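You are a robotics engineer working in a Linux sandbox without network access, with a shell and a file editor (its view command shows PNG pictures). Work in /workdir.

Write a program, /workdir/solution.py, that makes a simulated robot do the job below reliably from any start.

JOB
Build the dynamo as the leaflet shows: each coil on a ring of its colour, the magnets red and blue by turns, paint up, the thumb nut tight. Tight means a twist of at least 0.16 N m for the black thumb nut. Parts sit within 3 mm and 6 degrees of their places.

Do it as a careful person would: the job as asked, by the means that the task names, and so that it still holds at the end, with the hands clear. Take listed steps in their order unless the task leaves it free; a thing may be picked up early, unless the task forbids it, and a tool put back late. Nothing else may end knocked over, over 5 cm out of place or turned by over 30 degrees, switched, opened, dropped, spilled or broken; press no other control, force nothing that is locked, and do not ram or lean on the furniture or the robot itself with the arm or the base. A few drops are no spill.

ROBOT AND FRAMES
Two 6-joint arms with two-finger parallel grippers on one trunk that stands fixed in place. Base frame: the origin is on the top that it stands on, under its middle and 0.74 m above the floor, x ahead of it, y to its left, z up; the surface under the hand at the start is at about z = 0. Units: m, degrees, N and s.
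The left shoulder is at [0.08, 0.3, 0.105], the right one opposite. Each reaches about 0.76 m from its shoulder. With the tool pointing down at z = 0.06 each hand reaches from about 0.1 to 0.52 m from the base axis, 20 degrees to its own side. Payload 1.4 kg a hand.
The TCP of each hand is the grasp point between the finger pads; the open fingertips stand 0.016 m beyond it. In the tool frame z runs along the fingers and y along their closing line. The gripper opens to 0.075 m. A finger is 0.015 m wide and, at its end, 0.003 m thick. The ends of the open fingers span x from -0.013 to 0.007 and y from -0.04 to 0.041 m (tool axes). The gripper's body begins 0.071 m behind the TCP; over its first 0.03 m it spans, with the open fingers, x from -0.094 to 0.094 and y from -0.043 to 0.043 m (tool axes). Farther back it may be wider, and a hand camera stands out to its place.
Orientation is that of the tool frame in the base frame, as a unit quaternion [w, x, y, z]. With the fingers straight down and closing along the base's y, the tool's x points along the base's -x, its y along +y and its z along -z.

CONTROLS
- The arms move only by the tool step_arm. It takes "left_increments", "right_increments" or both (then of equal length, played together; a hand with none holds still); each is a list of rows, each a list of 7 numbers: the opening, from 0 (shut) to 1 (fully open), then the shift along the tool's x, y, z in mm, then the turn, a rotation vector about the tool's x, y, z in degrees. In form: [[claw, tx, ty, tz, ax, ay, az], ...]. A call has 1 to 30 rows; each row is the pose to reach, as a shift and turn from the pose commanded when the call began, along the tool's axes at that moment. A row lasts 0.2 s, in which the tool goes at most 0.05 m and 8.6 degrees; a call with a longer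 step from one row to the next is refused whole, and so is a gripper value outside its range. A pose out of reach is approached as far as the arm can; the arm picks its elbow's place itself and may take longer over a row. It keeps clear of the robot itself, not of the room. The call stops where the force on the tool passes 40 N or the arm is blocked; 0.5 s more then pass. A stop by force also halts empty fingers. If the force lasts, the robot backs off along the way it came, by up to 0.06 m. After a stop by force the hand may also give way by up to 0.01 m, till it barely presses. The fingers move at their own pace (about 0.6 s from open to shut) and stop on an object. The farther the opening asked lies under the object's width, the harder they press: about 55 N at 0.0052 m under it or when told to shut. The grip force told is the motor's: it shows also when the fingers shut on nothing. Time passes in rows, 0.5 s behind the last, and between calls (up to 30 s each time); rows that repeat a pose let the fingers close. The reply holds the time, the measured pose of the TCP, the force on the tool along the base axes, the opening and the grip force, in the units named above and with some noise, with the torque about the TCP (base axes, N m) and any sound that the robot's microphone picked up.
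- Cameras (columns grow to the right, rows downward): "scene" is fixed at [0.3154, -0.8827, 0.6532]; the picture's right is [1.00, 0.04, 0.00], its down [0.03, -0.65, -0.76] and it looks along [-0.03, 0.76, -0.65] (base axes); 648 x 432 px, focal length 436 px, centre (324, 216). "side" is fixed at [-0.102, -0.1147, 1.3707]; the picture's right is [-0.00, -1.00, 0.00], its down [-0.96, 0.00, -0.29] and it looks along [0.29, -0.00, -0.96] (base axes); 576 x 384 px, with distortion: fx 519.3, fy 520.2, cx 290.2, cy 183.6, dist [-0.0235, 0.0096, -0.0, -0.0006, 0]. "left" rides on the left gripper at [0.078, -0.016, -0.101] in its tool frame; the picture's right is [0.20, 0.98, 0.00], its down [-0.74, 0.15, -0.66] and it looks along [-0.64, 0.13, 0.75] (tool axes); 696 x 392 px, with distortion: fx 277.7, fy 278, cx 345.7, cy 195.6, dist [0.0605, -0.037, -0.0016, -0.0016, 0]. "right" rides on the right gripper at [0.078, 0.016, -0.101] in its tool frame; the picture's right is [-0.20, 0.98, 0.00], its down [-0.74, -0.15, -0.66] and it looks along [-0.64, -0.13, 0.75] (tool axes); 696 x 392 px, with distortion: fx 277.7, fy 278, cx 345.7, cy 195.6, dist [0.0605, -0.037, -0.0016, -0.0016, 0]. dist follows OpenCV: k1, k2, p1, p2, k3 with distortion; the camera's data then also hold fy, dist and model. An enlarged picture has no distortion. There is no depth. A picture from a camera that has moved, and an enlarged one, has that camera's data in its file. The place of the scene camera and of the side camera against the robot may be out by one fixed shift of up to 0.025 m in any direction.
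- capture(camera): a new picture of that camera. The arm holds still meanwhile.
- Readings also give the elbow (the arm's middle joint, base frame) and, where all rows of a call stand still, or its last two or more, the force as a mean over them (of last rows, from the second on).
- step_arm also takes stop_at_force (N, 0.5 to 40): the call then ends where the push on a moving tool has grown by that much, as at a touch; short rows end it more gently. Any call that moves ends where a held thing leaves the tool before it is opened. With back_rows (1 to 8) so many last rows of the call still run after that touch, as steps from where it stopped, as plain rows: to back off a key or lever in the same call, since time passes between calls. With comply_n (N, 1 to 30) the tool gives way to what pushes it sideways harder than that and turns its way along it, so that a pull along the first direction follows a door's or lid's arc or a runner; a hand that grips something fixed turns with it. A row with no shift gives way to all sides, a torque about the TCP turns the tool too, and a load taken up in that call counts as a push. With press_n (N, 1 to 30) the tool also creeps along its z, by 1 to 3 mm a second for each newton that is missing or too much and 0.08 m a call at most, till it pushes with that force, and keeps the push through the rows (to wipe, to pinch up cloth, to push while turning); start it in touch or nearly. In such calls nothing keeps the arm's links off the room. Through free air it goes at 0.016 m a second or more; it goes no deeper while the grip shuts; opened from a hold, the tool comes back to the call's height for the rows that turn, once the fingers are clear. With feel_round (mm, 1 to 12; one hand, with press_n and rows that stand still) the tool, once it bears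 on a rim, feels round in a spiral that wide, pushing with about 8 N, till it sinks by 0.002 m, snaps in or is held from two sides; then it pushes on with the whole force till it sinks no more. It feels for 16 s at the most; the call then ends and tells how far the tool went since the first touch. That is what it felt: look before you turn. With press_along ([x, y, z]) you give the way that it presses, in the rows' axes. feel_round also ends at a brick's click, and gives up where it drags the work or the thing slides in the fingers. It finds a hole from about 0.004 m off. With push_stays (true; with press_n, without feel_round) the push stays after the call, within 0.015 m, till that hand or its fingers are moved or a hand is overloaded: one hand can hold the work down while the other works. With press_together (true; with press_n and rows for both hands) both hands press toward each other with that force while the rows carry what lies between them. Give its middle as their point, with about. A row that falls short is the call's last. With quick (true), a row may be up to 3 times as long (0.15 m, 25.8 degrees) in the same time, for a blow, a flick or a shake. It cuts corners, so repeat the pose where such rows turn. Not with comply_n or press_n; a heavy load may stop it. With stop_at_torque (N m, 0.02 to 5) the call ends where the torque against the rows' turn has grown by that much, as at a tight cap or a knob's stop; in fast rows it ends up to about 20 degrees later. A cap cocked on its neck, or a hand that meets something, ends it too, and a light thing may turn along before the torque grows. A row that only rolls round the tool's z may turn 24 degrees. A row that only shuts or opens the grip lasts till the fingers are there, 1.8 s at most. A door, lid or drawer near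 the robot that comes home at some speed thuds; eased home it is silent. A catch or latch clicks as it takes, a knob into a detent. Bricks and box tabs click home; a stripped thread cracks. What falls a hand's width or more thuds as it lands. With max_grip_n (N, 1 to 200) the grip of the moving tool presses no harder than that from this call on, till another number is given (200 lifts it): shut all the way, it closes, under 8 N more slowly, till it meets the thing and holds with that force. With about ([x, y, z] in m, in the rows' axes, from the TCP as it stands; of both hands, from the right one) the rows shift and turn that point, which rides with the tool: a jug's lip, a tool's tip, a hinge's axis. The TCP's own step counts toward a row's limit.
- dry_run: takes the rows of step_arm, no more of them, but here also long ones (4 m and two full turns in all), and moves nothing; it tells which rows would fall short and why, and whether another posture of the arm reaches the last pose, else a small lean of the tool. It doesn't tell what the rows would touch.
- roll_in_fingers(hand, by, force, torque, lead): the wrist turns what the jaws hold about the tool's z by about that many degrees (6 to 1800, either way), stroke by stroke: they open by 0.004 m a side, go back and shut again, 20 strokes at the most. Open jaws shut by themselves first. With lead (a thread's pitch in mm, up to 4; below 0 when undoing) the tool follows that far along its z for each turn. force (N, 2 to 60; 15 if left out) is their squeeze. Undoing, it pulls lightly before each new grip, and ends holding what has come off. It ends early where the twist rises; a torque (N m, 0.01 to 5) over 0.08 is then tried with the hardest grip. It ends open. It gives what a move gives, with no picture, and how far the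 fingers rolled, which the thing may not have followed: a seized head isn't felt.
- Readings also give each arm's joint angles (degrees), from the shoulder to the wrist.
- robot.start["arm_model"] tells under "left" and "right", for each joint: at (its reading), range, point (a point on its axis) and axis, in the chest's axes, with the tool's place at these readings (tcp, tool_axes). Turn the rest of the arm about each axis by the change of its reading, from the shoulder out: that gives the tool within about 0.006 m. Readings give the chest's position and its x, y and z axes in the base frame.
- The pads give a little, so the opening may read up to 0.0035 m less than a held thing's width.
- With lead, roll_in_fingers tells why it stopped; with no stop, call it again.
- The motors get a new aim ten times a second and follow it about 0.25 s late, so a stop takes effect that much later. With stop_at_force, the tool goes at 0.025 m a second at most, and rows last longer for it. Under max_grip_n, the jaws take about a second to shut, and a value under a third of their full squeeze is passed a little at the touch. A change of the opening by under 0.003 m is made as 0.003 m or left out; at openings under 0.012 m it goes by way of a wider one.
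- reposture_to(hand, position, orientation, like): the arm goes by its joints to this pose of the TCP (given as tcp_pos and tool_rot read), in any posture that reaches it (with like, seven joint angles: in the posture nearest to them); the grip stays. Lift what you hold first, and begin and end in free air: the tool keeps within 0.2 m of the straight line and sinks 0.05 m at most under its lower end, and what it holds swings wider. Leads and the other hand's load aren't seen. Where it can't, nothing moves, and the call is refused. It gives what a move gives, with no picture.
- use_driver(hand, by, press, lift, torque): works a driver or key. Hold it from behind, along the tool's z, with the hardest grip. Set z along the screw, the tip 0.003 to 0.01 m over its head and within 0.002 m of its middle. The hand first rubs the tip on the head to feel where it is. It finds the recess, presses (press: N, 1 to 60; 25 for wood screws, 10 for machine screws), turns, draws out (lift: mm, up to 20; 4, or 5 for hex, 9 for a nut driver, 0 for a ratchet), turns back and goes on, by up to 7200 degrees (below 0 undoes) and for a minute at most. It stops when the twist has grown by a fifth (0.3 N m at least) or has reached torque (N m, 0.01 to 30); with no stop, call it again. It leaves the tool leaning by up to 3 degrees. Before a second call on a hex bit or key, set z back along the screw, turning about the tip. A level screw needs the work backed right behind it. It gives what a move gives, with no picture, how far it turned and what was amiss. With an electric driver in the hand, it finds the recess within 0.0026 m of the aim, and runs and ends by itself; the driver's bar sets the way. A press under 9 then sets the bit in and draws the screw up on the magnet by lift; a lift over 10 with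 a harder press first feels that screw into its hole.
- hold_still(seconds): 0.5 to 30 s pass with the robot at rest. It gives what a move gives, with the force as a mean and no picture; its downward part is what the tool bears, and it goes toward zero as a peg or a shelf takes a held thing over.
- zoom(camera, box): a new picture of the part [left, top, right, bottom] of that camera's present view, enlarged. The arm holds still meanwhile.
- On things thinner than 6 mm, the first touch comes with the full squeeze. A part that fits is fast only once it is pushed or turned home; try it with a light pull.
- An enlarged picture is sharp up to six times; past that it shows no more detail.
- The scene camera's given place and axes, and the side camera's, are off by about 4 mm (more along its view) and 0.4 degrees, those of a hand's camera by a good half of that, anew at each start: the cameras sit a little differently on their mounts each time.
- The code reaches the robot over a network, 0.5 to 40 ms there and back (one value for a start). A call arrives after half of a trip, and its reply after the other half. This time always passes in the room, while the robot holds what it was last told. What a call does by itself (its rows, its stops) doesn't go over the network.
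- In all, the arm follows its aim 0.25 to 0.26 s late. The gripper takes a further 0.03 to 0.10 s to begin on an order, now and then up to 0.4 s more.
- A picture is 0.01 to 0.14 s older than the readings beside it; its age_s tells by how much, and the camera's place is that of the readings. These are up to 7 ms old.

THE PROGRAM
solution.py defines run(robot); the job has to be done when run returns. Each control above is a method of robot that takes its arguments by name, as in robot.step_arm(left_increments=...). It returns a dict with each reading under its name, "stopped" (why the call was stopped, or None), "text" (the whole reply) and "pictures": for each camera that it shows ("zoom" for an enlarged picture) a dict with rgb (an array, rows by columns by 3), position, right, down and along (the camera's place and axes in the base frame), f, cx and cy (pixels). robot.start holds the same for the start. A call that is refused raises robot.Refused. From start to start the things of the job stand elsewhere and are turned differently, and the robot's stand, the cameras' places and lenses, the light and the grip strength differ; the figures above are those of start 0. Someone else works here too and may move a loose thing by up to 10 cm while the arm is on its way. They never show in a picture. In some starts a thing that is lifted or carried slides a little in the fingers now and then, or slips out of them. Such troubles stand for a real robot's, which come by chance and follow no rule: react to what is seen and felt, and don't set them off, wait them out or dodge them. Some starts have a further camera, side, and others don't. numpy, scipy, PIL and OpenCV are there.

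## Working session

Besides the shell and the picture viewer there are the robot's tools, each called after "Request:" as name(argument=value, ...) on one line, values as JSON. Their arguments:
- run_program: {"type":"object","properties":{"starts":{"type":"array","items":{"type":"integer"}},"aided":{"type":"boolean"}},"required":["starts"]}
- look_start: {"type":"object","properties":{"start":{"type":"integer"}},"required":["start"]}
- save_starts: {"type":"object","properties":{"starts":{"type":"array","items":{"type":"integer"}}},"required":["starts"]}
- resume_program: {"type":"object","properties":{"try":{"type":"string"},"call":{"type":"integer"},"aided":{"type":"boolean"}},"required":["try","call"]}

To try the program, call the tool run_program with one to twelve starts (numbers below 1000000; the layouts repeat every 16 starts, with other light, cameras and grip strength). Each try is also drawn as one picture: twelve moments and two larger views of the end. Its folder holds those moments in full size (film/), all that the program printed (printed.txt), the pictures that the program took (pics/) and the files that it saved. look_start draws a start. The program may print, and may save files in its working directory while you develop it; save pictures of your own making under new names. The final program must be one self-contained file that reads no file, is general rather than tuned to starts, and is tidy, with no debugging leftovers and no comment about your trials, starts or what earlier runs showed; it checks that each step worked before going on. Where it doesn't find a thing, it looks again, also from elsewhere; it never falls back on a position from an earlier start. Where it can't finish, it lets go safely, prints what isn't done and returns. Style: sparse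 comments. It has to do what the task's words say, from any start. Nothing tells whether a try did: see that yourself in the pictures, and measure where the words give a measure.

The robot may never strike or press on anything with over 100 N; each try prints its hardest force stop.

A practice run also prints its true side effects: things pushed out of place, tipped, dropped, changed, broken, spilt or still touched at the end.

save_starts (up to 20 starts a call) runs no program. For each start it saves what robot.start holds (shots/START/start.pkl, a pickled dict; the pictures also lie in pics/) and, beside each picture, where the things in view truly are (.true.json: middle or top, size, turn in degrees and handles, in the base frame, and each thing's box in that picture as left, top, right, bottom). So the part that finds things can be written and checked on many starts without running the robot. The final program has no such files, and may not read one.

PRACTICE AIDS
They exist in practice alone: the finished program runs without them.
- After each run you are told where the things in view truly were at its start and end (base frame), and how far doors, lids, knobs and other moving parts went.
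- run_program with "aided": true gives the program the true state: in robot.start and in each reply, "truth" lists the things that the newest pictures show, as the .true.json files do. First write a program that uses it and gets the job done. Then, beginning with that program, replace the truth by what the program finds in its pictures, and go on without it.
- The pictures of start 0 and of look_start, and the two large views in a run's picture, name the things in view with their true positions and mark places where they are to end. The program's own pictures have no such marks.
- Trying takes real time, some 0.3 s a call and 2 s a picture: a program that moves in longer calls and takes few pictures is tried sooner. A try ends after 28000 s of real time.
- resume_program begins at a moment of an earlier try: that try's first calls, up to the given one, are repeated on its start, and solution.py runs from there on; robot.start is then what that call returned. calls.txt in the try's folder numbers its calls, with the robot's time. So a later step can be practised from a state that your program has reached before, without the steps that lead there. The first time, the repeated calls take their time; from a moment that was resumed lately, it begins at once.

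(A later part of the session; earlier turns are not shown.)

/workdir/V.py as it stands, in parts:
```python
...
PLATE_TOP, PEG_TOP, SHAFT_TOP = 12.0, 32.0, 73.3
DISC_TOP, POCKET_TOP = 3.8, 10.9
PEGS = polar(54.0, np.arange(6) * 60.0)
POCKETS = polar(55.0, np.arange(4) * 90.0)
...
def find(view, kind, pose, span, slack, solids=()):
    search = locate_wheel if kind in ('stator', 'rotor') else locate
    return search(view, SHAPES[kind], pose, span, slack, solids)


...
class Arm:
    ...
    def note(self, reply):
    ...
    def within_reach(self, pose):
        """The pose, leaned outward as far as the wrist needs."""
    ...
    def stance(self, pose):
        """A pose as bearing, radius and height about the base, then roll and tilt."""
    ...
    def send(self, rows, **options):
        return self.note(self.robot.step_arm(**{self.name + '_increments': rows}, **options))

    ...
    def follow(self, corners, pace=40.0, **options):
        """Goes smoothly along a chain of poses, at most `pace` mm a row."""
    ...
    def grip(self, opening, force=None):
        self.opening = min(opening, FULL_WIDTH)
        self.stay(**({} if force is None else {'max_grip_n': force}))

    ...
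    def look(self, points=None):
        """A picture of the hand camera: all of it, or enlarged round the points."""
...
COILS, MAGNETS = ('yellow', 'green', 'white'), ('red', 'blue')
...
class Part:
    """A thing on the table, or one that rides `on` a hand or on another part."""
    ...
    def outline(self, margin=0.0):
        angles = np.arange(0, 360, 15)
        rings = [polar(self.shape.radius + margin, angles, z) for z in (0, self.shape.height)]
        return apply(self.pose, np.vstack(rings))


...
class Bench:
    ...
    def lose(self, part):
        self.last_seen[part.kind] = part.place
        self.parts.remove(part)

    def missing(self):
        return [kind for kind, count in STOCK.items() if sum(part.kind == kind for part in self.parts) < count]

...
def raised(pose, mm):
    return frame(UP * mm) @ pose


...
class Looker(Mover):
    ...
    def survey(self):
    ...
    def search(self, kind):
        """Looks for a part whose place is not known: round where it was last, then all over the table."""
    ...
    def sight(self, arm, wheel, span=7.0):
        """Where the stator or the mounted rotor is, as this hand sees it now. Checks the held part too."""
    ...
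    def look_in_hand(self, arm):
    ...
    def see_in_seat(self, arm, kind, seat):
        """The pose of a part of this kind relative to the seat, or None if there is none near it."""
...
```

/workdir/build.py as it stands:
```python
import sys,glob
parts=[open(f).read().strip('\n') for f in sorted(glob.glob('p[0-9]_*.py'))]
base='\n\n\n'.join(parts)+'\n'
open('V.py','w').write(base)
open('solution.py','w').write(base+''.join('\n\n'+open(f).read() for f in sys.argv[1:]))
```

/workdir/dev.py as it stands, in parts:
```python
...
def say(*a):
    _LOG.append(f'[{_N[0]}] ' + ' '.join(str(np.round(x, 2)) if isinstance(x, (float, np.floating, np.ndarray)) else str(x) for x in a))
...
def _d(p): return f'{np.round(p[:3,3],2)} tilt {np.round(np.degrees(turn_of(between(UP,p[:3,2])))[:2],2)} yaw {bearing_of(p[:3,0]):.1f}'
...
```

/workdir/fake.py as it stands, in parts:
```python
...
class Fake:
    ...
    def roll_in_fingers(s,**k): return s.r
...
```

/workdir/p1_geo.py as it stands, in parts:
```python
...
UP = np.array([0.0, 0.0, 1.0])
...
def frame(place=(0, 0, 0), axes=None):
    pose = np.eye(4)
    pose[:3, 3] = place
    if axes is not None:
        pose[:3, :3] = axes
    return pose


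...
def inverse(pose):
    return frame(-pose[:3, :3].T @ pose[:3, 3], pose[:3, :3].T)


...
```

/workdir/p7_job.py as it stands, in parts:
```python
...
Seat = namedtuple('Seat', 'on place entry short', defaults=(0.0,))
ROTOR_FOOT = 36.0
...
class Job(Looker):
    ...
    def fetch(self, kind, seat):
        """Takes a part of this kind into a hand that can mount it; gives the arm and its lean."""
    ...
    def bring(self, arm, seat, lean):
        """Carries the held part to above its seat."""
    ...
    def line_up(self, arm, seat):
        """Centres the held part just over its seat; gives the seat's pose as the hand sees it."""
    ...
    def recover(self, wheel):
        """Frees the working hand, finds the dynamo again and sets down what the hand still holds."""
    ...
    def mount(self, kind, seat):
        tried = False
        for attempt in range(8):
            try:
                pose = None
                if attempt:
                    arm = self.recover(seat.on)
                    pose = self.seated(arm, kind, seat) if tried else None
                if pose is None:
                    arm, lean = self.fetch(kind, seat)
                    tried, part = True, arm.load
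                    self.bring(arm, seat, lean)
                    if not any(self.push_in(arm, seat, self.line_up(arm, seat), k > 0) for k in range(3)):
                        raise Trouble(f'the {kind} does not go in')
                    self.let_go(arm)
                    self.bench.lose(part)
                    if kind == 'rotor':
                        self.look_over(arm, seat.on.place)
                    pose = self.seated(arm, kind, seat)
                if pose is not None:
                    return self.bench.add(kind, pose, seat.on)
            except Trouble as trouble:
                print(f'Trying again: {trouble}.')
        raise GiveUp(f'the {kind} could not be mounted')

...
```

```bash
cd /workdir && cat lay.py replay.py fake.py truth.py && python3 lay.py | head -60; ls runs
```

```text
import json,glob,pickle,numpy as np
for s in range(16):
    T={}
    for f in glob.glob(f'shots/{s}/pics/*.true.json'):
        for t in json.load(open(f))['things']:
            T[(t['name'],tuple(t['centre']))]=t
    st=pickle.load(open(f'shots/{s}/start.pkl','rb'))
    print(s,len(T),list(st['pictures']),st['left_tcp_pos'],st['right_tcp_pos'],st['chest position'],st['pictures']['scene']['position'],st['pictures']['scene']['f'],st['pictures']['scene']['rgb'].shape, st['pictures'].get('side',{}).get('position'))
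    print('   ',' | '.join(f"{k[0]} {k[1][0]:.3f},{k[1][1]:.3f}"+(f" t{t['tilt']}" if t['tilt'] else '')+(f" yaw{t['yaw']}" if 'stator' in k[0] else '') for k,t in sorted(T.items())))
    print('   ',set((t['name'][-6:],tuple(t['size'])) for t in T.values()))
import sys,rec,numpy as np,cv2
def play(d,upto=None,keep=False,src='solution.py'):
    G={'__name__':'sol'}; exec(compile(open(src).read(),'solution.py','exec'),G); G['_KEEP']=keep
    R=rec.Replay(d,upto); jobs=[]; init=G['Job'].__init__
    def i2(s,r): init(s,r); jobs.append(s)
    G['Job'].__init__=i2
    class N(list):
        def __getitem__(s,i): return R.i
    G['_N']=N()
    try: G['run'](R)
    except rec.Done as e: print('replay:',e)
    return G,jobs[0]
if __name__=='__main__':
    G,j=play(sys.argv[1]); print('\n'.join(G['_LOG']))
# kinematic stand-in (no pictures) to catch coding errors in planning
from V import *
import V,pickle,sys,time
from truth import truth
np.set_printoptions(precision=1,suppress=True,linewidth=200)
class Fake:
    def __init__(s,n): s.start=pickle.load(open(f'shots/{n}/start.pkl','rb')); s.r=dict(s.start); s.rows=0
    def step_arm(s,**k):
        h='left' if 'left_increments' in k else 'right'; rows=np.array(k[h+'_increments']); assert len(rows)<=30
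        w,x,y,z=s.r[h+'_tool_rot']; T=frame(np.array(s.r[h+'_tcp_pos'])*1000,Rotation.from_quat([x,y,z,w]).as_matrix()); prev=np.eye(4)
        for r in rows:
            P=frame(r[1:4],turn(np.radians(r[4:]))); D=inverse(prev)@P; prev=P
            assert np.linalg.norm(D[:3,3])<50 and np.degrees(np.linalg.norm(turn_of(D)))<8.6 and 0<=r[0]<=1
        T=T@P; q=Rotation.from_matrix(T[:3,:3]).as_quat(); s.r=dict(s.r); s.rows+=len(rows)+2.5
        s.r[h+'_tcp_pos']=T[:3,3]/1000; s.r[h+'_tool_rot']=[q[3],*q[:3]]; s.r[h+'_grip_width']=max(r[0]*.075,s.held); return s.r
    held=0
    def dry_run(s,**k): return {'text':''}
    def roll_in_fingers(s,**k): return s.r
STAT={2:(253,40),8:(303,-10),9:(253,-110),13:(303,-10)}
for n in map(int,sys.argv[1:]):
    R=Fake(n); J=Job(R); T=truth(n); t0=time.time()
    if n==1: T.append(('white',286,-57))
    S=[t[1:] for t in T if t[0]=='stator'] or [STAT[n]]
    J.bench.stator=Part('stator',frame((*S[0],0))); J.bench.parts=[Part(k,frame((x,y,0))) for k,x,y in T if k in STOCK]
    L=[t for t in T if t[0]=='leaflet']; J.bench.front[abs(MAP_Y-(L[0][2] if L else S[0][1]))<235]=L[0][1]-90 if L else S[0][0]+225
    J.survey=lambda:None; J.ring_votes=np.eye(3)[[1,2,0,1,2,0]]; J.right.tips_found=J.left.tips_found=True
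    def cl(a,p): R.held=HOLDS[p.kind].width/1000; return True
    J.close_look=cl; J.look_in_hand=lambda a:None; J.sight=lambda a,p,*r:p.pose; J.see_in_seat=lambda *a:np.eye(4)
    out=[]; pk=J.pick
    def pick(a,p,lean,roll): out.append(f'{p.kind[:3]}:{a.name[0]}{lean}'); pk(a,p,lean,roll)
    J.pick=pick
    try: J.build()
    except (GiveUp,Trouble) as e: out.append(repr(e))
    print(n,S[0],f'{time.time()-t0:.0f}s sim {R.rows*.2:.0f}s',' '.join(out))
import json,glob,numpy as np
K={'yellow coil':'yellow','green coil':'green','white coil':'white','brass shaft sleeve':'sleeve','rotor bearing':'bearing','magnet rotor':'rotor','red rotor magnet':'red','blue rotor magnet':'blue','black thumb nut':'nut','stator plate':'stator','dynamo leaflet':'leaflet'}
def truth(s):
    T=set()
    for f in glob.glob(f'shots/{s%16}/pics/*.true.json'):
        for t in json.load(open(f))['things']: T.add((K[t['name']],t['centre'][0]*1000,t['centre'][1]*1000))
    return sorted(T)
0 16 ['scene', 'right', 'left', 'side'] [0.3986, 0.2972, 0.1365] [0.3984, -0.2971, 0.1313] [0.0001, -0.0001, 0.1049] [ 0.3154 -0.8827  0.6532] 436.4 (432, 648, 3) [-0.102  -0.1147  1.3707]
    black thumb nut 0.311,-0.540 | blue rotor magnet 0.265,-0.305 | blue rotor magnet 0.278,-0.402 | brass shaft sleeve 0.438,0.072 | green coil 0.138,0.037 | green coil 0.329,0.281 | magnet rotor 0.407,-0.324 | red rotor magnet 0.178,-0.180 | red rotor magnet 0.289,-0.238 | rotor bearing 0.384,0.144 | rotor bearing 0.450,-0.062 | stator plate 0.303,-0.110 yaw-90.0 | white coil 0.318,0.163 | white coil 0.326,0.027 | yellow coil 0.250,0.015 | yellow coil 0.455,0.011
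    {('n coil', (0.036, 0.036, 0.018)), (' rotor', (0.15, 0.15, 0.026)), ('earing', (0.03, 0.03, 0.009)), ('sleeve', (0.018, 0.018, 0.024)), (' plate', (0.17, 0.17, 0.073)), ('w coil', (0.036, 0.036, 0.018)), ('e coil', (0.036, 0.036, 0.018)), ('magnet', (0.025, 0.025, 0.016)), ('mb nut', (0.032, 0.032, 0.015))}
1 16 ['scene', 'right', 'left', 'side'] [0.3974, 0.2973, 0.132] [0.3985, -0.2975, 0.1311] [-0.0001, 0.0002, 0.105] [-0.1674 -0.8223  0.6182] 542.8 (432, 648, 3) [-0.6648 -1.6739  1.3996]
    black thumb nut 0.269,-0.449 | blue rotor magnet 0.152,-0.367 | blue rotor magnet 0.246,-0.517 | brass shaft sleeve 0.210,0.005 | dynamo leaflet 0.619,-0.154 | green coil 0.076,-0.080 | green coil 0.379,0.158 | magnet rotor 0.402,-0.419 | red rotor magnet 0.179,-0.283 | red rotor magnet 0.205,-0.432 | rotor bearing 0.478,0.022 | rotor bearing 0.503,0.092 | stator plate 0.303,-0.210 yaw-90.0 | white coil 0.157,-0.062 | yellow coil 0.307,0.146 | yellow coil 0.415,0.022
    {('n coil', (0.036, 0.036, 0.018)), (' rotor', (0.15, 0.15, 0.026)), ('earing', (0.03, 0.03, 0.009)), ('eaflet', (0.42, 0.193, 0.265)), ('sleeve', (0.018, 0.018, 0.024)), (' plate', (0.17, 0.17, 0.073)), ('w coil', (0.036, 0.036, 0.018)), ('e coil', (0.036, 0.036, 0.018)), ('magnet', (0.025, 0.025, 0.016)), ('mb nut', (0.032, 0.032, 0.015))}
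2 16 ['scene', 'right', 'left', 'side'] [0.398, 0.298, 0.1323] [0.3982, -0.2972, 0.1313] [-0.0001, -0.0, 0.1049] [-0.1526 -0.4171  0.8057] 522.6 (432, 648, 3) [ 0.2688 -0.0807  1.0364]
    black thumb nut 0.364,-0.319 | blue rotor magnet 0.039,-0.154 | blue rotor magnet 0.224,-0.232 | brass shaft sleeve 0.285,0.199 | dynamo leaflet 0.566,0.132 | green coil 0.128,0.127 | green coil 0.208,0.392 | magnet rotor 0.357,-0.144 | red rotor magnet 0.077,0.018 | red rotor magnet 0.141,-0.165 | rotor bearing 0.418,0.202 | rotor bearing 0.428,0.325 | white coil 0.199,0.251 | white coil 0.344,0.176 | yellow coil 0.306,0.261 | yellow coil 0.330,0.395
    {('n coil', (0.036, 0.036, 0.018)), (' rotor', (0.15, 0.15, 0.026)), ('earing', (0.03, 0.03, 0.009)), ('eaflet', (0.42, 0.193, 0.265)), ('sleeve', (0.018, 0.018, 0.024)), ('w coil', (0.036, 0.036, 0.018)), ('e coil', (0.036, 0.036, 0.018)), ('magnet', (0.025, 0.025, 0.016)), ('mb nut', (0.032, 0.032, 0.015))}
3 16 ['scene', 'right', 'left', 'side'] [0.3989, 0.297, 0.1248] [0.3979, -0.2975, 0.1311] [-0.0, 0.0001, 0.105] [-0.2126 -0.5948  0.8811] 536.9 (432, 648, 3) [ 0.0575 -0.1257  1.1131]
    black thumb nut 0.441,-0.500 | blue rotor magnet 0.192,-0.423 | blue rotor magnet 0.263,-0.276 | brass shaft sleeve 0.402,0.206 | green coil 0.256,0.087 | green coil 0.330,0.063 | magnet rotor 0.393,-0.375 | red rotor magnet 0.061,-0.153 | red rotor magnet 0.162,-0.106 | rotor bearing 0.322,0.141 | rotor bearing 0.464,0.180 | stator plate 0.303,-0.110 yaw-90.0 | white coil 0.171,-0.030 | white coil 0.466,0.017 | yellow coil 0.117,0.141 | yellow coil 0.433,0.118
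    {('n coil', (0.036, 0.036, 0.018)), (' rotor', (0.15, 0.15, 0.026)), ('earing', (0.03, 0.03, 0.009)), ('sleeve', (0.018, 0.018, 0.024)), (' plate', (0.17, 0.17, 0.073)), ('w coil', (0.036, 0.036, 0.018)), ('e coil', (0.036, 0.036, 0.018)), ('magnet', (0.025, 0.025, 0.016)), ('mb nut', (0.032, 0.032, 0.015))}
4 16 ['scene', 'right', 'left', 'side'] [0.3968, 0.2974, 0.1333] [0.3987, -0.2974, 0.1314] [0.0001, -0.0, 0.105] [-0.2981  0.5692  0.7207] 538.5 (432, 648, 3) [-0.1794  0.3275  1.3622]
    black thumb nut 0.310,-0.351 | blue rotor magnet 0.238,-0.258 | blue rotor magnet 0.275,-0.159 | brass shaft sleeve 0.142,0.397 | green coil 0.174,0.134 | green coil 0.403,0.378 | magnet rotor 0.392,-0.103 | red rotor magnet 0.134,0.008 | red rotor magnet 0.194,-0.091 | rotor bearing 0.444,0.035 | rotor bearing 0.580,0.365 | stator plate 0.303,0.090 yaw-90.0 | white coil 0.240,0.268 | white coil 0.448,0.179 | yellow coil 0.222,0.365 | yellow coil 0.319,0.317
    {('n coil', (0.036, 0.036, 0.018)), (' rotor', (0.15, 0.15, 0.026)), ('earing', (0.03, 0.03, 0.009)), ('sleeve', (0.018, 0.018, 0.024)), (' plate', (0.17, 0.17, 0.073)), ('w coil', (0.036, 0.036, 0.018)), ('e coil', (0.036, 0.036, 0.018)), ('magnet', (0.025, 0.025, 0.016)), ('mb nut', (0.032, 0.032, 0.015))}
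5 16 ['scene', 'right', 'left', 'side'] [0.3994, 0.2971, 0.1222] [0.4001, -0.2981, 0.1308] [-0.0001, -0.0001, 0.105] [-0.1394 -0.4051  0.8052] 478.2 (432, 648, 3) [0.3245 0.2945 1.3998]
    black thumb nut 0.256,-0.260 | blue rotor magnet 0.117,-0.222 | blue rotor magnet 0.188,-0.134 | brass shaft sleeve 0.526,0.369 | green coil 0.122,0.148 | green coil 0.342,0.392 | magnet rotor 0.378,-0.149 | red rotor magnet 0.101,-0.026 | red rotor magnet 0.205,-0.025 | rotor bearing 0.395,0.476 | rotor bearing 0.455,0.168 | stator plate 0.303,0.090 yaw-90.0 | white coil 0.179,0.326 | white coil 0.405,0.258 | yellow coil 0.192,0.440 | yellow coil 0.369,0.324
    {('n coil', (0.036, 0.036, 0.018)), (' rotor', (0.15, 0.15, 0.026)), ('earing', (0.03, 0.03, 0.009)), ('sleeve', (0.018, 0.018, 0.024)), (' plate', (0.17, 0.17, 0.073)), ('w coil', (0.036, 0.036, 0.018)), ('e coil', (0.036, 0.036, 0.018)), ('magnet', (0.025, 0.025, 0.016)), ('mb nut', (0.032, 0.032, 0.015))}
6 16 ['scene', 'right', 'left', 'side'] [0.3993, 0.2974, 0.119] [0.3988, -0.2979, 0.1309] [0.0001, -0.0001, 0.1051] [-0.1389 -0.529   0.741 ] 495.0 (432, 648, 3) [0.1132 0.0056 1.0359]
    black thumb nut 0.333,-0.359 | blue rotor magnet 0.259,-0.358 | blue rotor magnet 0.279,-0.152 | brass shaft sleeve 0.465,0.000 | green coil 0.300,0.117 | green coil 0.332,0.220 | magnet rotor 0.418,-0.241 | red rotor magnet 0.121,-0.041 | red rotor magnet 0.213,-0.206 | rotor bearing 0.283,0.342 | rotor bearing 0.497,0.332 | stator plate 0.303,-0.010 yaw-90.0 | white coil 0.210,0.163 | white coil 0.432,0.192 | yellow coil 0.350,0.296 | yellow coil 0.362,0.138
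    {('n coil', (0.036, 0.036, 0.018)), (' rotor', (0.15, 0.15, 0.026)), ('earing', (0.03, 0.03, 0.009)), ('sleeve', (0.018, 0.018, 0.024)), (' plate', (0.17, 0.17, 0.073)), ('w coil', (0.036, 0.036, 0.018)), ('e coil', (0.036, 0.036, 0.018)), ('magnet', (0.025, 0.025, 0.016)), ('mb nut', (0.032, 0.032, 0.015))}
7 16 ['scene', 'right', 'left', 'side'] [0.3989, 0.2973, 0.133] [0.3977, -0.2977, 0.1318] [0.0001, 0.0001, 0.105] [-0.1195 -0.4818  0.8466] 492.6 (432, 648, 3) [0.022  0.2437 0.9822]
    black thumb nut 0.296,-0.408 | blue rotor magnet 0.181,-0.318 | blue rotor magnet 0.206,-0.391 | brass shaft sleeve 0.421,0.009 | green coil 0.147,0.115 | green coil 0.203,0.344 | magnet rotor 0.331,-0.282 | red rotor magnet 0.065,-0.155 | red rotor magnet 0.139,-0.192 | rotor bearing 0.273,0.123 | rotor bearing 0.410,-0.070 | stator plate 0.253,-0.060 yaw-90.0 | white coil 0.358,0.076 | white coil 0.360,0.195 | yellow coil 0.206,0.108 | yellow coil 0.242,0.248
    {('n coil', (0.036, 0.036, 0.018)), (' rotor', (0.15, 0.15, 0.026)), ('earing', (0.03, 0.03, 0.009)), ('sleeve', (0.018, 0.018, 0.024)), (' plate', (0.17, 0.17, 0.073)), ('w coil', (0.036, 0.036, 0.018)), ('e coil', (0.036, 0.036, 0.018)), ('magnet', (0.025, 0.025, 0.016)), ('mb nut', (0.032, 0.032, 0.015))}
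8 16 ['scene', 'right', 'left', 'side'] [0.3991, 0.2974, 0.1263] [0.3996, -0.2975, 0.1308] [-0.0002, 0.0, 0.105] [-0.2519 -0.5281  0.8081] 579.9 (432, 648, 3) [-0.0188 -0.0053  1.08  ]
    black thumb nut 0.404,-0.381 | blue rotor magnet 0.051,-0.100 | blue rotor magnet 0.340,-0.412 | brass shaft sleeve 0.418,0.315 | dynamo leaflet 0.605,-0.077 | green coil 0.284,0.132 | green coil 0.508,0.189 | magnet rotor 0.405,-0.231 | red rotor magnet 0.138,-0.070 | red rotor magnet 0.217,-0.135 | rotor bearing 0.098,0.047 | rotor bearing 0.428,0.377 | white coil 0.157,0.199 | white coil 0.442,0.048 | yellow coil 0.189,0.374 | yellow coil 0.366,0.239
    {('n coil', (0.036, 0.036, 0.018)), (' rotor', (0.15, 0.15, 0.026)), ('earing', (0.03, 0.03, 0.009)), ('eaflet', (0.42, 0.193, 0.265)), ('sleeve', (0.018, 0.018, 0.024)), ('w coil', (0.036, 0.036, 0.018)), ('e coil', (0.036, 0.036, 0.018)), ('magnet', (0.025, 0.025, 0.016)), ('mb nut', (0.032, 0.032, 0.015))}
9 16 ['scene', 'right', 'left', 'side'] [0.3995, 0.2974, 0.1189] [0.3997, -0.2979, 0.1306] [-0.0001, 0.0, 0.105] [-0.1115  0.3986  0.9151] 471.4 (432, 648, 3) [-0.2962 -0.2031  1.3856]
    black thumb nut 0.418,-0.525 | blue rotor magnet 0.153,-0.407 | blue rotor magnet 0.340,-0.425 | brass shaft sleeve 0.401,0.028 | dynamo leaflet 0.570,-0.114 | green coil 0.245,0.020 | green coil 0.275,0.127 | magnet rotor 0.364,-0.291 | red rotor magnet 0.054,-0.155 | red rotor magnet 0.211,-0.353 | rotor bearing 0.118,0.017 | rotor bearing 0.387,-0.080 | white coil 0.195,0.149 | white coil 0.304,0.054 | yellow coil 0.138,0.249 | yellow coil 0.374,0.130
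    {('n coil', (0.036, 0.036, 0.018)), (' rotor', (0.15, 0.15, 0.026)), ('earing', (0.03, 0.03, 0.009)), ('eaflet', (0.42, 0.193, 0.265)), ('sleeve', (0.018, 0.018, 0.024)), ('w coil', (0.036, 0.036, 0.018)), ('e coil', (0.036, 0.036, 0.018)), ('magnet', (0.025, 0.025, 0.016)), ('mb nut', (0.032, 0.032, 0.015))}
10 16 ['scene', 'right', 'left', 'side'] [0.3992, 0.2973, 0.1229] [0.3995, -0.2975, 0.1307] [-0.0001, 0.0001, 0.1049] [-0.0735 -0.4335  0.9335] 487.5 (432, 648, 3) [ 0.6014 -0.269   1.3861]
    black thumb nut 0.469,-0.387 | blue rotor magnet 0.049,-0.109 | blue rotor magnet 0.268,-0.378 | brass shaft sleeve 0.262,0.352 | green coil 0.115,0.158 | green coil 0.365,0.226 | magnet rotor 0.396,-0.220 | red rotor magnet 0.157,-0.098 | red rotor magnet 0.191,-0.173 | rotor bearing 0.266,0.207 | rotor bearing 0.467,0.257 | stator plate 0.303,-0.010 yaw-90.0 | white coil 0.235,0.126 | white coil 0.319,0.135 | yellow coil 0.277,0.413 | yellow coil 0.329,0.288
    {('n coil', (0.036, 0.036, 0.018)), (' rotor', (0.15, 0.15, 0.026)), ('earing', (0.03, 0.03, 0.009)), ('sleeve', (0.018, 0.018, 0.024)), (' plate', (0.17, 0.17, 0.073)), ('w coil', (0.036, 0.036, 0.018)), ('e coil', (0.036, 0.036, 0.018)), ('magnet', (0.025, 0.025, 0.016)), ('mb nut', (0.032, 0.032, 0.015))}
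11 16 ['scene', 'right', 'left', 'side'] [0.3968, 0.2975, 0.134] [0.3972, -0.2974, 0.1317] [-0.0, -0.0001, 0.1049] [-0.31   -0.6682  0.644 ] 536.9 (432, 648, 3) [-0.1864  0.1209  1.3449]
    black thumb nut 0.242,-0.469 | blue rotor magnet 0.185,-0.391 | blue rotor magnet 0.278,-0.399 | brass shaft sleeve 0.519,0.213 | green coil 0.136,0.069 | green coil 0.346,0.245 | magnet rotor 0.406,-0.300 | red rotor magnet 0.234,-0.266 | red rotor magnet 0.270,-0.318 | rotor bearing 0.220,0.212 | rotor bearing 0.447,-0.072 | stator plate 0.303,-0.110 yaw-90.0 | white coil 0.228,0.140 | white coil 0.323,0.072 | yellow coil 0.121,0.141 | yellow coil 0.453,0.087
    {('n coil', (0.036, 0.036, 0.018)), (' rotor', (0.15, 0.15, 0.026)), ('earing', (0.03, 0.03, 0.009)), ('sleeve', (0.018, 0.018, 0.024)), (' plate', (0.17, 0.17, 0.073)), ('w coil', (0.036, 0.036, 0.018)), ('e coil', (0.036, 0.036, 0.018)), ('magnet', (0.025, 0.025, 0.016)), ('mb nut', (0.032, 0.032, 0.015))}
12 16 ['scene', 'right', 'left', 'side'] [0.3979, 0.298, 0.1333] [0.399, -0.2978, 0.1307] [-0.0001, 0.0001, 0.1051] [-0.1472  0.3619  0.9432] 511.5 (432, 648, 3) [-0.1008 -0.328   1.0608]
    black thumb nut 0.508,-0.483 | blue rotor magnet 0.154,-0.238 | blue rotor magnet 0.194,-0.354 | brass shaft sleeve 0.380,0.160 | green coil 0.178,-0.050 | green coil 0.425,0.019 | magnet rotor 0.385,-0.330 | red rotor magnet 0.223,-0.228 | red rotor magnet 0.268,-0.342 | rotor bearing 0.371,0.096 | rotor bearing 0.446,-0.102 | stator plate 0.303,-0.110 yaw-90.0 | white coil 0.188,0.026 | white coil 0.350,0.033 | yellow coil 0.142,0.187 | yellow coil 0.430,0.087
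    {('n coil', (0.036, 0.036, 0.018)), (' rotor', (0.15, 0.15, 0.026)), ('earing', (0.03, 0.03, 0.009)), ('sleeve', (0.018, 0.018, 0.024)), (' plate', (0.17, 0.17, 0.073)), ('w coil', (0.036, 0.036, 0.018)), ('e coil', (0.036, 0.036, 0.018)), ('magnet', (0.025, 0.025, 0.016)), ('mb nut', (0.032, 0.032, 0.015))}
13 16 ['scene', 'right', 'left', 'side'] [0.3987, 0.297, 0.1317] [0.398, -0.2977, 0.1312] [0.0, 0.0001, 0.105] [-0.1324 -0.5568  0.7746] 525.4 (432, 648, 3) [0.0706 0.0687 1.06  ]
    black thumb nut 0.371,-0.414 | blue rotor magnet 0.187,-0.293 | blue rotor magnet 0.240,-0.234 | brass shaft sleeve 0.265,0.153 | dynamo leaflet 0.609,0.061 | green coil 0.150,0.222 | green coil 0.437,0.172 | magnet rotor 0.406,-0.268 | red rotor magnet 0.165,-0.181 | red rotor magnet 0.219,-0.125 | rotor bearing 0.369,0.315 | rotor bearing 0.471,0.075 | white coil 0.285,0.254 | white coil 0.372,0.199 | yellow coil 0.296,0.400 | yellow coil 0.323,0.141
    {('n coil', (0.036, 0.036, 0.018)), (' rotor', (0.15, 0.15, 0.026)), ('earing', (0.03, 0.03, 0.009)), ('eaflet', (0.42, 0.193, 0.265)), ('sleeve', (0.018, 0.018, 0.024)), ('w coil', (0.036, 0.036, 0.018)), ('e coil', (0.036, 0.036, 0.018)), ('magnet', (0.025, 0.025, 0.016)), ('mb nut', (0.032, 0.032, 0.015))}
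14 16 ['scene', 'right', 'left', 'side'] [0.3989, 0.2973, 0.132] [0.3987, -0.2976, 0.1314] [0.0001, -0.0, 0.1051] [-0.1967 -0.5722  0.8133] 590.2 (432, 648, 3) [-0.0767  0.3011  1.4066]
    black thumb nut 0.345,-0.349 | blue rotor magnet 0.047,-0.158 | blue rotor magnet 0.335,-0.403 | brass shaft sleeve 0.145,0.018 | green coil 0.234,0.146 | green coil 0.461,0.252 | magnet rotor 0.417,-0.190 | red rotor magnet 0.154,-0.197 | red rotor magnet 0.250,-0.141 | rotor bearing 0.217,0.373 | rotor bearing 0.549,0.372 | stator plate 0.303,-0.010 yaw-90.0 | white coil 0.235,0.216 | white coil 0.444,0.137 | yellow coil 0.313,0.381 | yellow coil 0.363,0.170
    {('n coil', (0.036, 0.036, 0.018)), (' rotor', (0.15, 0.15, 0.026)), ('earing', (0.03, 0.03, 0.009)), ('sleeve', (0.018, 0.018, 0.024)), (' plate', (0.17, 0.17, 0.073)), ('w coil', (0.036, 0.036, 0.018)), ('e coil', (0.036, 0.036, 0.018)), ('magnet', (0.025, 0.025, 0.016)), ('mb nut', (0.032, 0.032, 0.015))}
15 16 ['scene', 'right', 'left', 'side'] [0.3989, 0.2973, 0.1251] [0.3989, -0.2973, 0.1309] [0.0001, -0.0001, 0.105] [-0.0098 -0.0587  1.0783] 456.6 (432, 648, 3) [-0.4069 -0.9516  0.9051]
    black thumb nut 0.232,-0.480 | blue rotor magnet 0.159,-0.296 | blue rotor magnet 0.270,-0.212 | brass shaft sleeve 0.475,-0.039 | green coil 0.289,0.151 | green coil 0.447,0.285 | magnet rotor 0.410,-0.226 | red rotor magnet 0.181,-0.213 | red rotor magnet 0.232,-0.147 | rotor bearing 0.280,0.211 | rotor bearing 0.400,0.151 | stator plate 0.303,-0.010 yaw-90.0 | white coil 0.169,0.202 | white coil 0.469,0.080 | yellow coil 0.109,0.157 | yellow coil 0.357,0.224
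    {('n coil', (0.036, 0.036, 0.018)), (' rotor', (0.15, 0.15, 0.026)), ('earing', (0.03, 0.03, 0.009)), ('sleeve', (0.018, 0.018, 0.024)), (' plate', (0.17, 0.17, 0.073)), ('w coil', (0.036, 0.036, 0.018)), ('e coil', (0.036, 0.036, 0.018)), ('magnet', (0.025, 0.025, 0.016)), ('mb nut', (0.032, 0.032, 0.015))}
002_start0
003_start0
004_start0
005_start10
005_start14
005_start6
006_start0
006_start1
006_start2
006_start3
006_start4
006_start5
006_start7
006_start8
007_start0
007_start6
007_start7
008_start0
008_start10
008_start3
008_start6
009_start2
```

View /workdir/start0/pics/000_scene.png

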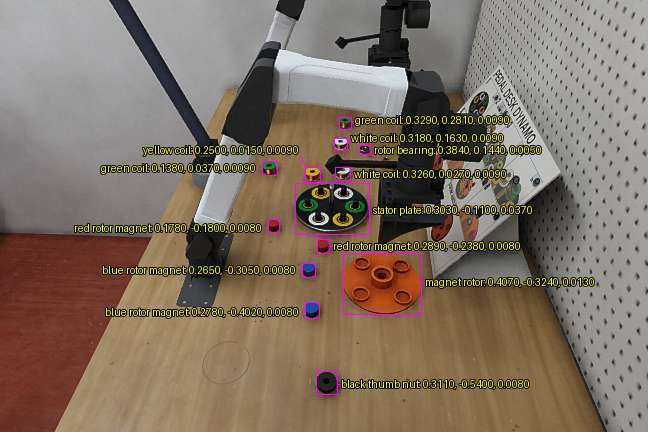

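```bash
cd /workdir && cat > x_nut.py <<'EOF'
NUT_FOOT = 64.0
def _nut(self, rotor):
    seat = Seat(rotor, UP * (NUT_FOOT - ROTOR_FOOT), SHAFT_TOP - ROTOR_FOOT)
    for attempt in range(3):
        try:
            if attempt: self.recover(rotor)
            arm, lean = self.fetch('nut', seat)
            part = arm.load
            self.bring(arm, seat, lean)
            target = self.line_up(arm, seat)
            break
        except Trouble as e: say('nut trouble', e)
    else: return
    h = lambda: (inverse(target) @ part.pose)[:3, 3]
    over = lambda mm: frame(target[:3, 3] + UP * mm - part.place) @ arm.tool
    arm.follow([over(h()[2] - 1.5), over(3)], 3.0, stop_at_force=8)
    say('NUT lowered', h())
    self.look_in_hand(arm); say('NUT seen', h(), arm.stance(arm.tool))
    mode = int(round(self.robot.start['left_tcp_pos'][1] * 1e4)) % 2
    say('NUT mode', mode)
    if mode:
        rows = [[0, 0, 0, 0, 0, 0, 0]] * 2 + [[0, 0, 0, 0, 0, 0, a] for a in range(6, 61, 6)]
        arm.send(rows, press_n=4)
        say('NUT turned', h())
        self.look_in_hand(arm); say('NUT seen', h())
    arm.load = None; self.bench.lose(part)
    for k in range(7):
        r = arm.note(self.robot.roll_in_fingers(hand=arm.name, by=450, force=20, torque=0.3, lead=1.5))
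        arm.opening = arm.width
        say('NUT rolled', (inverse(target) @ arm.tool @ part.local)[:3, 3], arm.stance(arm.tool))
        try:
            v = arm.look(Part('nut', target).outline(12))
            f = find(v, 'nut', arm.tool @ part.local, 6, (4, 3)); say('NUT at', _d(inverse(target) @ f.pose), f.quality)
            self.sight(arm, rotor)
        except Trouble: pass
        if 'twist' in r['text'] and k > 1: break
    arm.grip(50); arm.follow([arm.within_reach(raised(arm.tool, 35))], 20.0)
    self.see_in_seat(arm, 'nut', seat)
    arm.look()
def _build(self):
    self.survey()
    for kind in self.bench.missing():
        if kind in self.bench.missing():
            self.search(kind)
    def mount(kind, seat):
        try: return self.mount(kind, seat)
        except GiveUp as e: print('GAVE UP', e)
    for peg, colour in zip(*linear_sum_assignment(-np.tile(self.ring_votes, 2))):
        mount(COILS[colour % 3], Seat(self.stator, PEGS[peg] + UP * PLATE_TOP, PEG_TOP))
    mount('sleeve', Seat(self.stator, UP * PLATE_TOP, SHAFT_TOP))
    mount('bearing', Seat(self.stator, UP * ROTOR_FOOT, SHAFT_TOP))
    rotor = self.mount('rotor', Seat(self.stator, UP * ROTOR_FOOT, SHAFT_TOP))
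    mount('bearing', Seat(rotor, UP * 19, SHAFT_TOP - ROTOR_FOOT, 5.0))
    for pocket, kind in zip(POCKETS, MAGNETS * 2):
        mount(kind, Seat(rotor, pocket + UP * DISC_TOP, POCKET_TOP))
    _nut(self, rotor)
Job.build = _build
EOF
sed -i 's/for attempt in range(8):/for attempt in range(5):/' p7_job.py
python3 build.py dev.py x_nut.py && python3 -c "import solution"
```

```text
(no output)
```

Request:
run_program(starts=[0,3,6,10,11,13], aided=true)

```text
start 0: the program ran to its end; ended at 314 s after 266 calls; force stops 0; side effects: none; picture: runs/010_start0/film.png
truly, at the start (base frame, m): yellow coil middle [0.455, 0.011, 0.009], turned -109.0 degrees; green coil middle [0.138, 0.037, 0.009], turned -83.0 degrees; white coil middle [0.326, 0.027, 0.009], turned -138.0 degrees; yellow coil middle [0.25, 0.015, 0.009], turned -117.0 degrees; green coil middle [0.329, 0.281, 0.009], turned 31.0 degrees; white coil middle [0.318, 0.163, 0.009], turned -109.0 degrees; brass shaft sleeve middle [0.438, 0.072, 0.012], turned 59.0 degrees; rotor bearing middle [0.45, -0.062, 0.005], turned 171.0 degrees; magnet rotor middle [0.407, -0.324, 0.013], turned -93.0 degrees; rotor bearing middle [0.384, 0.144, 0.005], turned 4.0 degrees; red rotor magnet middle [0.289, -0.238, 0.008], turned -66.0 degrees; blue rotor magnet middle [0.265, -0.305, 0.008], turned -143.0 degrees; red rotor magnet middle [0.178, -0.18, 0.008], turned 11.0 degrees; blue rotor magnet middle [0.278, -0.402, 0.008], turned 86.0 degrees; black thumb nut middle [0.311, -0.54, 0.008], turned -101.0 degrees; stator plate middle [0.303, -0.11, 0.037], turned -90.0 degrees
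truly, at the end (base frame, m): yellow coil middle [0.331, -0.157, 0.021], turned -31.0 degrees; green coil middle [0.358, -0.11, 0.021], turned -129.0 degrees; white coil middle [0.33, -0.063, 0.021], turned -107.0 degrees; yellow coil middle [0.276, -0.063, 0.021], turned -38.0 degrees; green coil middle [0.248, -0.109, 0.021], turned -59.0 degrees; white coil middle [0.276, -0.157, 0.021], turned -146.0 degrees; brass shaft sleeve middle [0.303, -0.11, 0.024], turned 25.0 degrees; rotor bearing middle [0.303, -0.11, 0.04], turned -171.0 degrees; magnet rotor middle [0.302, -0.11, 0.049], turned -50.0 degrees; rotor bearing middle [0.384, 0.144, 0.005], turned 4.0 degrees; red rotor magnet middle [0.289, -0.238, 0.008], turned -66.0 degrees; blue rotor magnet middle [0.265, -0.305, 0.008], turned -143.0 degrees; red rotor magnet middle [0.178, -0.18, 0.008], turned 11.0 degrees; blue rotor magnet middle [0.278, -0.402, 0.008], turned 86.0 degrees; black thumb nut middle [0.311, -0.54, 0.008], turned -101.0 degrees; stator plate middle [0.303, -0.11, 0.037], turned -90.0 degrees
Trying again: the white is not where it was.
Trying again: the sleeve is not where it was.
Trying again: the stator is not where it was.
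Trying again: the stator is not where it was.
Trying again: the stator is not where it was.
Trying again: the stator is not where it was.
Trying again: the stator is not where it was.
CRASH GiveUp('the rotor could not be mounted')

start 3: the program ran to its end; ended at 325 s after 276 calls; force stops 0; side effects: none; picture: runs/010_start3/film.png
truly, at the start (base frame, m): yellow coil middle [0.433, 0.118, 0.009], turned -109.0 degrees; green coil middle [0.256, 0.087, 0.009], turned -14.0 degrees; white coil middle [0.466, 0.017, 0.009], turned -63.0 degrees; yellow coil middle [0.117, 0.141, 0.009], turned 3.0 degrees; green coil middle [0.33, 0.063, 0.009], turned -94.0 degrees; white coil middle [0.171, -0.03, 0.009], turned -149.0 degrees; brass shaft sleeve middle [0.402, 0.206, 0.012], turned 147.0 degrees; rotor bearing middle [0.464, 0.18, 0.005], turned -40.0 degrees; magnet rotor middle [0.393, -0.375, 0.013], turned 176.0 degrees; rotor bearing middle [0.322, 0.141, 0.005], turned 51.0 degrees; red rotor magnet middle [0.162, -0.106, 0.008], turned -74.0 degrees; blue rotor magnet middle [0.263, -0.276, 0.008], turned -80.0 degrees; red rotor magnet middle [0.061, -0.153, 0.008], turned 38.0 degrees; blue rotor magnet middle [0.192, -0.423, 0.008], turned -165.0 degrees; black thumb nut middle [0.441, -0.5, 0.008], turned -18.0 degrees; stator plate middle [0.303, -0.11, 0.037], turned -90.0 degrees
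truly, at the end (base frame, m): yellow coil middle [0.33, -0.157, 0.021], turned -130.0 degrees; green coil middle [0.249, -0.11, 0.021], turned -31.0 degrees; white coil middle [0.276, -0.158, 0.021], turned -92.0 degrees; yellow coil middle [0.276, -0.062, 0.021], turned 26.0 degrees; green coil middle [0.357, -0.11, 0.021], turned -114.0 degrees; white coil middle [0.33, -0.063, 0.021], turned -134.0 degrees; brass shaft sleeve middle [0.303, -0.11, 0.024], turned 103.0 degrees; rotor bearing middle [0.464, 0.18, 0.005], turned -40.0 degrees; magnet rotor middle [0.302, -0.111, 0.049], turned -134.0 degrees; rotor bearing middle [0.303, -0.11, 0.04], turned 8.0 degrees; red rotor magnet middle [0.162, -0.106, 0.008], turned -74.0 degrees; blue rotor magnet middle [0.263, -0.276, 0.008], turned -80.0 degrees; red rotor magnet middle [0.061, -0.153, 0.008], turned 38.0 degrees; blue rotor magnet middle [0.192, -0.423, 0.008], turned -165.0 degrees; black thumb nut middle [0.441, -0.5, 0.008], turned -18.0 degrees; stator plate middle [0.303, -0.11, 0.037], turned -90.0 degrees
Trying again: the yellow is not where it was.
Trying again: the stator is not where it was.
Trying again: the stator is not where it was.
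Trying again: the stator is not where it was.
Trying again: the stator is not where it was.
Trying again: the stator is not where it was.
CRASH GiveUp('the rotor could not be mounted')

start 6: the program ran to its end; ended at 300 s after 262 calls; force stops 0; side effects: dyn rotor is still touched; picture: runs/010_start6/film.png
truly, at the start (base frame, m): yellow coil middle [0.362, 0.138, 0.009], turned -156.0 degrees; green coil middle [0.3, 0.117, 0.009], turned -69.0 degrees; white coil middle [0.432, 0.192, 0.009], turned -55.0 degrees; yellow coil middle [0.35, 0.296, 0.009], turned -28.0 degrees; green coil middle [0.332, 0.22, 0.009], turned 175.0 degrees; white coil middle [0.21, 0.163, 0.009], turned 65.0 degrees; brass shaft sleeve middle [0.465, 0.0, 0.012], turned 116.0 degrees; rotor bearing middle [0.497, 0.332, 0.005], turned 99.0 degrees; magnet rotor middle [0.418, -0.241, 0.013], turned -91.0 degrees; rotor bearing middle [0.283, 0.342, 0.005], turned 26.0 degrees; red rotor magnet middle [0.121, -0.041, 0.008], turned -83.0 degrees; blue rotor magnet middle [0.279, -0.152, 0.008], turned -60.0 degrees; red rotor magnet middle [0.213, -0.206, 0.008], turned 44.0 degrees; blue rotor magnet middle [0.259, -0.358, 0.008], turned 123.0 degrees; black thumb nut middle [0.333, -0.359, 0.008], turned 107.0 degrees; stator plate middle [0.303, -0.01, 0.037], turned -90.0 degrees
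truly, at the end (base frame, m): yellow coil middle [0.276, 0.037, 0.021], turned 178.0 degrees; green coil middle [0.358, -0.01, 0.021], turned -77.0 degrees; white coil middle [0.331, 0.037, 0.021], turned 25.0 degrees; yellow coil middle [0.187, 0.075, 0.009], turned -49.0 degrees; green coil middle [0.248, -0.01, 0.021], turned 132.0 degrees; white coil middle [0.276, -0.058, 0.021], turned 50.0 degrees; brass shaft sleeve middle [0.303, -0.01, 0.024], turned 11.0 degrees; rotor bearing middle [0.497, 0.332, 0.005], turned 99.0 degrees; magnet rotor middle [0.419, -0.243, 0.031], turned -91.0 degrees; rotor bearing middle [0.303, -0.01, 0.041], turned -37.0 degrees; red rotor magnet middle [0.121, -0.041, 0.008], turned -83.0 degrees; blue rotor magnet middle [0.279, -0.152, 0.008], turned -60.0 degrees; red rotor magnet middle [0.213, -0.206, 0.008], turned 44.0 degrees; blue rotor magnet middle [0.259, -0.358, 0.008], turned 123.0 degrees; black thumb nut middle [0.333, -0.359, 0.008], turned 107.0 degrees; stator plate middle [0.303, -0.01, 0.037], turned -90.0 degrees
Trying again: there is no way to take the white.
Trying again: the white is not where it was.
Trying again: the stator is not where it was.
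Trying again: the stator is not where it was.
Trying again: the stator is not where it was.
Trying again: the stator is not where it was.
Trying again: the stator is not where it was.
Trying again: the stator is not where it was.
GAVE UP the yellow could not be mounted
Trying again: the rotor has shifted in the fingers.
Trying again: the rotor has shifted in the fingers.
Trying again: the rotor has shifted in the fingers.
Trying again: the rotor has shifted in the fingers.
Trying again: the rotor has shifted in the fingers.
CRASH GiveUp('the rotor could not be mounted')

start 10: the program ran to its end; ended at 361 s after 293 calls; force stops 0; side effects: dyn rotor is still touched; picture: runs/010_start10/film.png
truly, at the start (base frame, m): yellow coil middle [0.329, 0.288, 0.009], turned -11.0 degrees; green coil middle [0.115, 0.158, 0.009], turned -115.0 degrees; white coil middle [0.235, 0.126, 0.009], turned 14.0 degrees; yellow coil middle [0.277, 0.413, 0.009], turned -10.0 degrees; green coil middle [0.365, 0.226, 0.009], turned -141.0 degrees; white coil middle [0.319, 0.135, 0.009], turned -87.0 degrees; brass shaft sleeve middle [0.262, 0.352, 0.012], turned 108.0 degrees; rotor bearing middle [0.266, 0.207, 0.005], turned 118.0 degrees; magnet rotor middle [0.396, -0.22, 0.013], turned -87.0 degrees; rotor bearing middle [0.467, 0.257, 0.005], turned 167.0 degrees; red rotor magnet middle [0.157, -0.098, 0.008], turned -57.0 degrees; blue rotor magnet middle [0.049, -0.109, 0.008], turned -135.0 degrees; red rotor magnet middle [0.191, -0.173, 0.008], turned 80.0 degrees; blue rotor magnet middle [0.268, -0.378, 0.008], turned 130.0 degrees; black thumb nut middle [0.469, -0.387, 0.008], turned 123.0 degrees; stator plate middle [0.303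, -0.01, 0.037], turned -90.0 degrees
truly, at the end (base frame, m): yellow coil middle [0.276, 0.038, 0.021], turned -60.0 degrees; green coil middle [0.249, -0.01, 0.021], turned -103.0 degrees; white coil middle [0.276, -0.057, 0.021], turned -1.0 degrees; yellow coil middle [0.33, -0.057, 0.021], turned -93.0 degrees; green coil middle [0.358, -0.01, 0.021], turned -174.0 degrees; white coil middle [0.319, 0.135, 0.009], turned -87.0 degrees; brass shaft sleeve middle [0.303, -0.01, 0.024], turned 41.0 degrees; rotor bearing middle [0.303, -0.01, 0.041], turned 91.0 degrees; magnet rotor middle [0.337, -0.226, 0.028], turned -85.0 degrees; rotor bearing middle [0.467, 0.257, 0.005], turned 167.0 degrees; red rotor magnet middle [0.157, -0.098, 0.008], turned -57.0 degrees; blue rotor magnet middle [0.049, -0.109, 0.008], turned -135.0 degrees; red rotor magnet middle [0.191, -0.173, 0.008], turned 80.0 degrees; blue rotor magnet middle [0.268, -0.378, 0.008], turned 130.0 degrees; black thumb nut middle [0.469, -0.387, 0.008], turned 123.0 degrees; stator plate middle [0.303, -0.01, 0.037], turned -90.0 degrees
Trying again: the white is not where it was.
Trying again: the white is not where it was.
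Trying again: the white is not where it was.
Trying again: the white is not where it was.
Trying again: the white is not where it was.
GAVE UP the white could not be mounted
Trying again: the stator is not where it was.
Trying again: the stator is not where it was.
Trying again: the stator is not where it was.
Trying again: the stator is not where it was.
Trying again: the rotor has shifted in the fingers.
CRASH GiveUp('the rotor could not be mounted')

start 11: the program ran to its end; ended at 354 s after 277 calls; force stops 0; side effects: none; picture: runs/010_start11/film.png
truly, at the start (base frame, m): yellow coil middle [0.453, 0.087, 0.009], turned 58.0 degrees; green coil middle [0.136, 0.069, 0.009], turned 89.0 degrees; white coil middle [0.323, 0.072, 0.009], turned -161.0 degrees; yellow coil middle [0.121, 0.141, 0.009], turned -166.0 degrees; green coil middle [0.346, 0.245, 0.009], turned 159.0 degrees; white coil middle [0.228, 0.14, 0.009], turned 165.0 degrees; brass shaft sleeve middle [0.519, 0.213, 0.012], turned 70.0 degrees; rotor bearing middle [0.447, -0.072, 0.005], turned -132.0 degrees; magnet rotor middle [0.406, -0.3, 0.013], turned -88.0 degrees; rotor bearing middle [0.22, 0.212, 0.005], turned -37.0 degrees; red rotor magnet middle [0.234, -0.266, 0.008], turned 113.0 degrees; blue rotor magnet middle [0.278, -0.399, 0.008], turned 5.0 degrees; red rotor magnet middle [0.27, -0.318, 0.008], turned -56.0 degrees; blue rotor magnet middle [0.185, -0.391, 0.008], turned 88.0 degrees; black thumb nut middle [0.242, -0.469, 0.008], turned -70.0 degrees; stator plate middle [0.303, -0.11, 0.037], turned -90.0 degrees
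truly, at the end (base frame, m): yellow coil middle [0.33, -0.157, 0.021], turned -5.0 degrees; green coil middle [0.358, -0.11, 0.021], turned 45.0 degrees; white coil middle [0.323, 0.072, 0.009], turned -161.0 degrees; yellow coil middle [0.276, -0.063, 0.021], turned -110.0 degrees; green coil middle [0.249, -0.11, 0.021], turned 105.0 degrees; white coil middle [0.275, -0.157, 0.021], turned 139.0 degrees; brass shaft sleeve middle [0.303, -0.11, 0.024], turned 21.0 degrees; rotor bearing middle [0.303, -0.11, 0.04], turned -114.0 degrees; magnet rotor middle [0.302, -0.111, 0.049], turned -52.0 degrees; rotor bearing middle [0.22, 0.212, 0.005], turned -37.0 degrees; red rotor magnet middle [0.234, -0.266, 0.008], turned 113.0 degrees; blue rotor magnet middle [0.278, -0.399, 0.008], turned 5.0 degrees; red rotor magnet middle [0.27, -0.318, 0.008], turned -56.0 degrees; blue rotor magnet middle [0.185, -0.391, 0.008], turned 88.0 degrees; black thumb nut middle [0.242, -0.469, 0.008], turned -70.0 degrees; stator plate middle [0.303, -0.11, 0.037], turned -90.0 degrees
Trying again: the white is not where it was.
Trying again: the white is not where it was.
Trying again: the white is not where it was.
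Trying again: the white is not where it was.
Trying again: the white is not where it was.
GAVE UP the white could not be mounted
Trying again: the yellow is not where it was.
Trying again: the stator is not where it was.
Trying again: the stator is not where it was.
Trying again: the stator is not where it was.
Trying again: the stator is not where it was.
Trying again: the stator is not where it was.
CRASH GiveUp('the rotor could not be mounted')

start 13: the program ran to its end; ended at 342 s after 306 calls; force stops 0; side effects: dyn rotor is still touched; picture: runs/010_start13/film.png
truly, at the start (base frame, m): yellow coil middle [0.323, 0.141, 0.009], turned -77.0 degrees; green coil middle [0.15, 0.222, 0.009], turned 138.0 degrees; white coil middle [0.372, 0.199, 0.009], turned 0.0 degrees; yellow coil middle [0.296, 0.4, 0.009], turned -47.0 degrees; green coil middle [0.437, 0.172, 0.009], turned 83.0 degrees; white coil middle [0.285, 0.254, 0.009], turned -95.0 degrees; brass shaft sleeve middle [0.265, 0.153, 0.012], turned 135.0 degrees; rotor bearing middle [0.471, 0.075, 0.005], turned 75.0 degrees; magnet rotor middle [0.406, -0.268, 0.013], turned 71.0 degrees; rotor bearing middle [0.369, 0.315, 0.005], turned 64.0 degrees; red rotor magnet middle [0.219, -0.125, 0.008], turned -82.0 degrees; blue rotor magnet middle [0.24, -0.234, 0.008], turned -48.0 degrees; red rotor magnet middle [0.165, -0.181, 0.008], turned 114.0 degrees; blue rotor magnet middle [0.187, -0.293, 0.008], turned 169.0 degrees; black thumb nut middle [0.371, -0.414, 0.008], turned -158.0 degrees; dynamo leaflet middle [0.609, 0.061, 0.133], turned -88.0 degrees
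truly, at the end (base frame, m): yellow coil middle [0.276, 0.037, 0.021], turned -95.0 degrees; green coil middle [0.249, -0.01, 0.021], turned 33.0 degrees; white coil middle [0.331, 0.038, 0.021], turned 83.0 degrees; yellow coil middle [0.331, -0.057, 0.021], turned -67.0 degrees; green coil middle [0.357, -0.01, 0.021], turned 56.0 degrees; white coil middle [0.276, -0.057, 0.021], turned -143.0 degrees; brass shaft sleeve middle [0.303, -0.01, 0.024], turned 119.0 degrees; rotor bearing middle [0.303, -0.01, 0.041], turned 61.0 degrees; magnet rotor middle [0.375, -0.09, 0.097], turned -110.0 degrees; rotor bearing middle [0.369, 0.315, 0.005], turned 64.0 degrees; red rotor magnet middle [0.219, -0.125, 0.008], turned -82.0 degrees; blue rotor magnet middle [0.24, -0.234, 0.008], turned -48.0 degrees; red rotor magnet middle [0.165, -0.181, 0.008], turned 114.0 degrees; blue rotor magnet middle [0.187, -0.293, 0.008], turned 169.0 degrees; black thumb nut middle [0.371, -0.414, 0.008], turned -158.0 degrees; stator plate middle [0.303, -0.01, 0.037], turned -90.0 degrees
Trying again: the stator is not where it was.
Trying again: the stator is not where it was.
Trying again: the stator is not where it was.
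Trying again: the stator is not where it was.
Trying again: the stator is not where it was.
CRASH GiveUp('the rotor could not be mounted')
```

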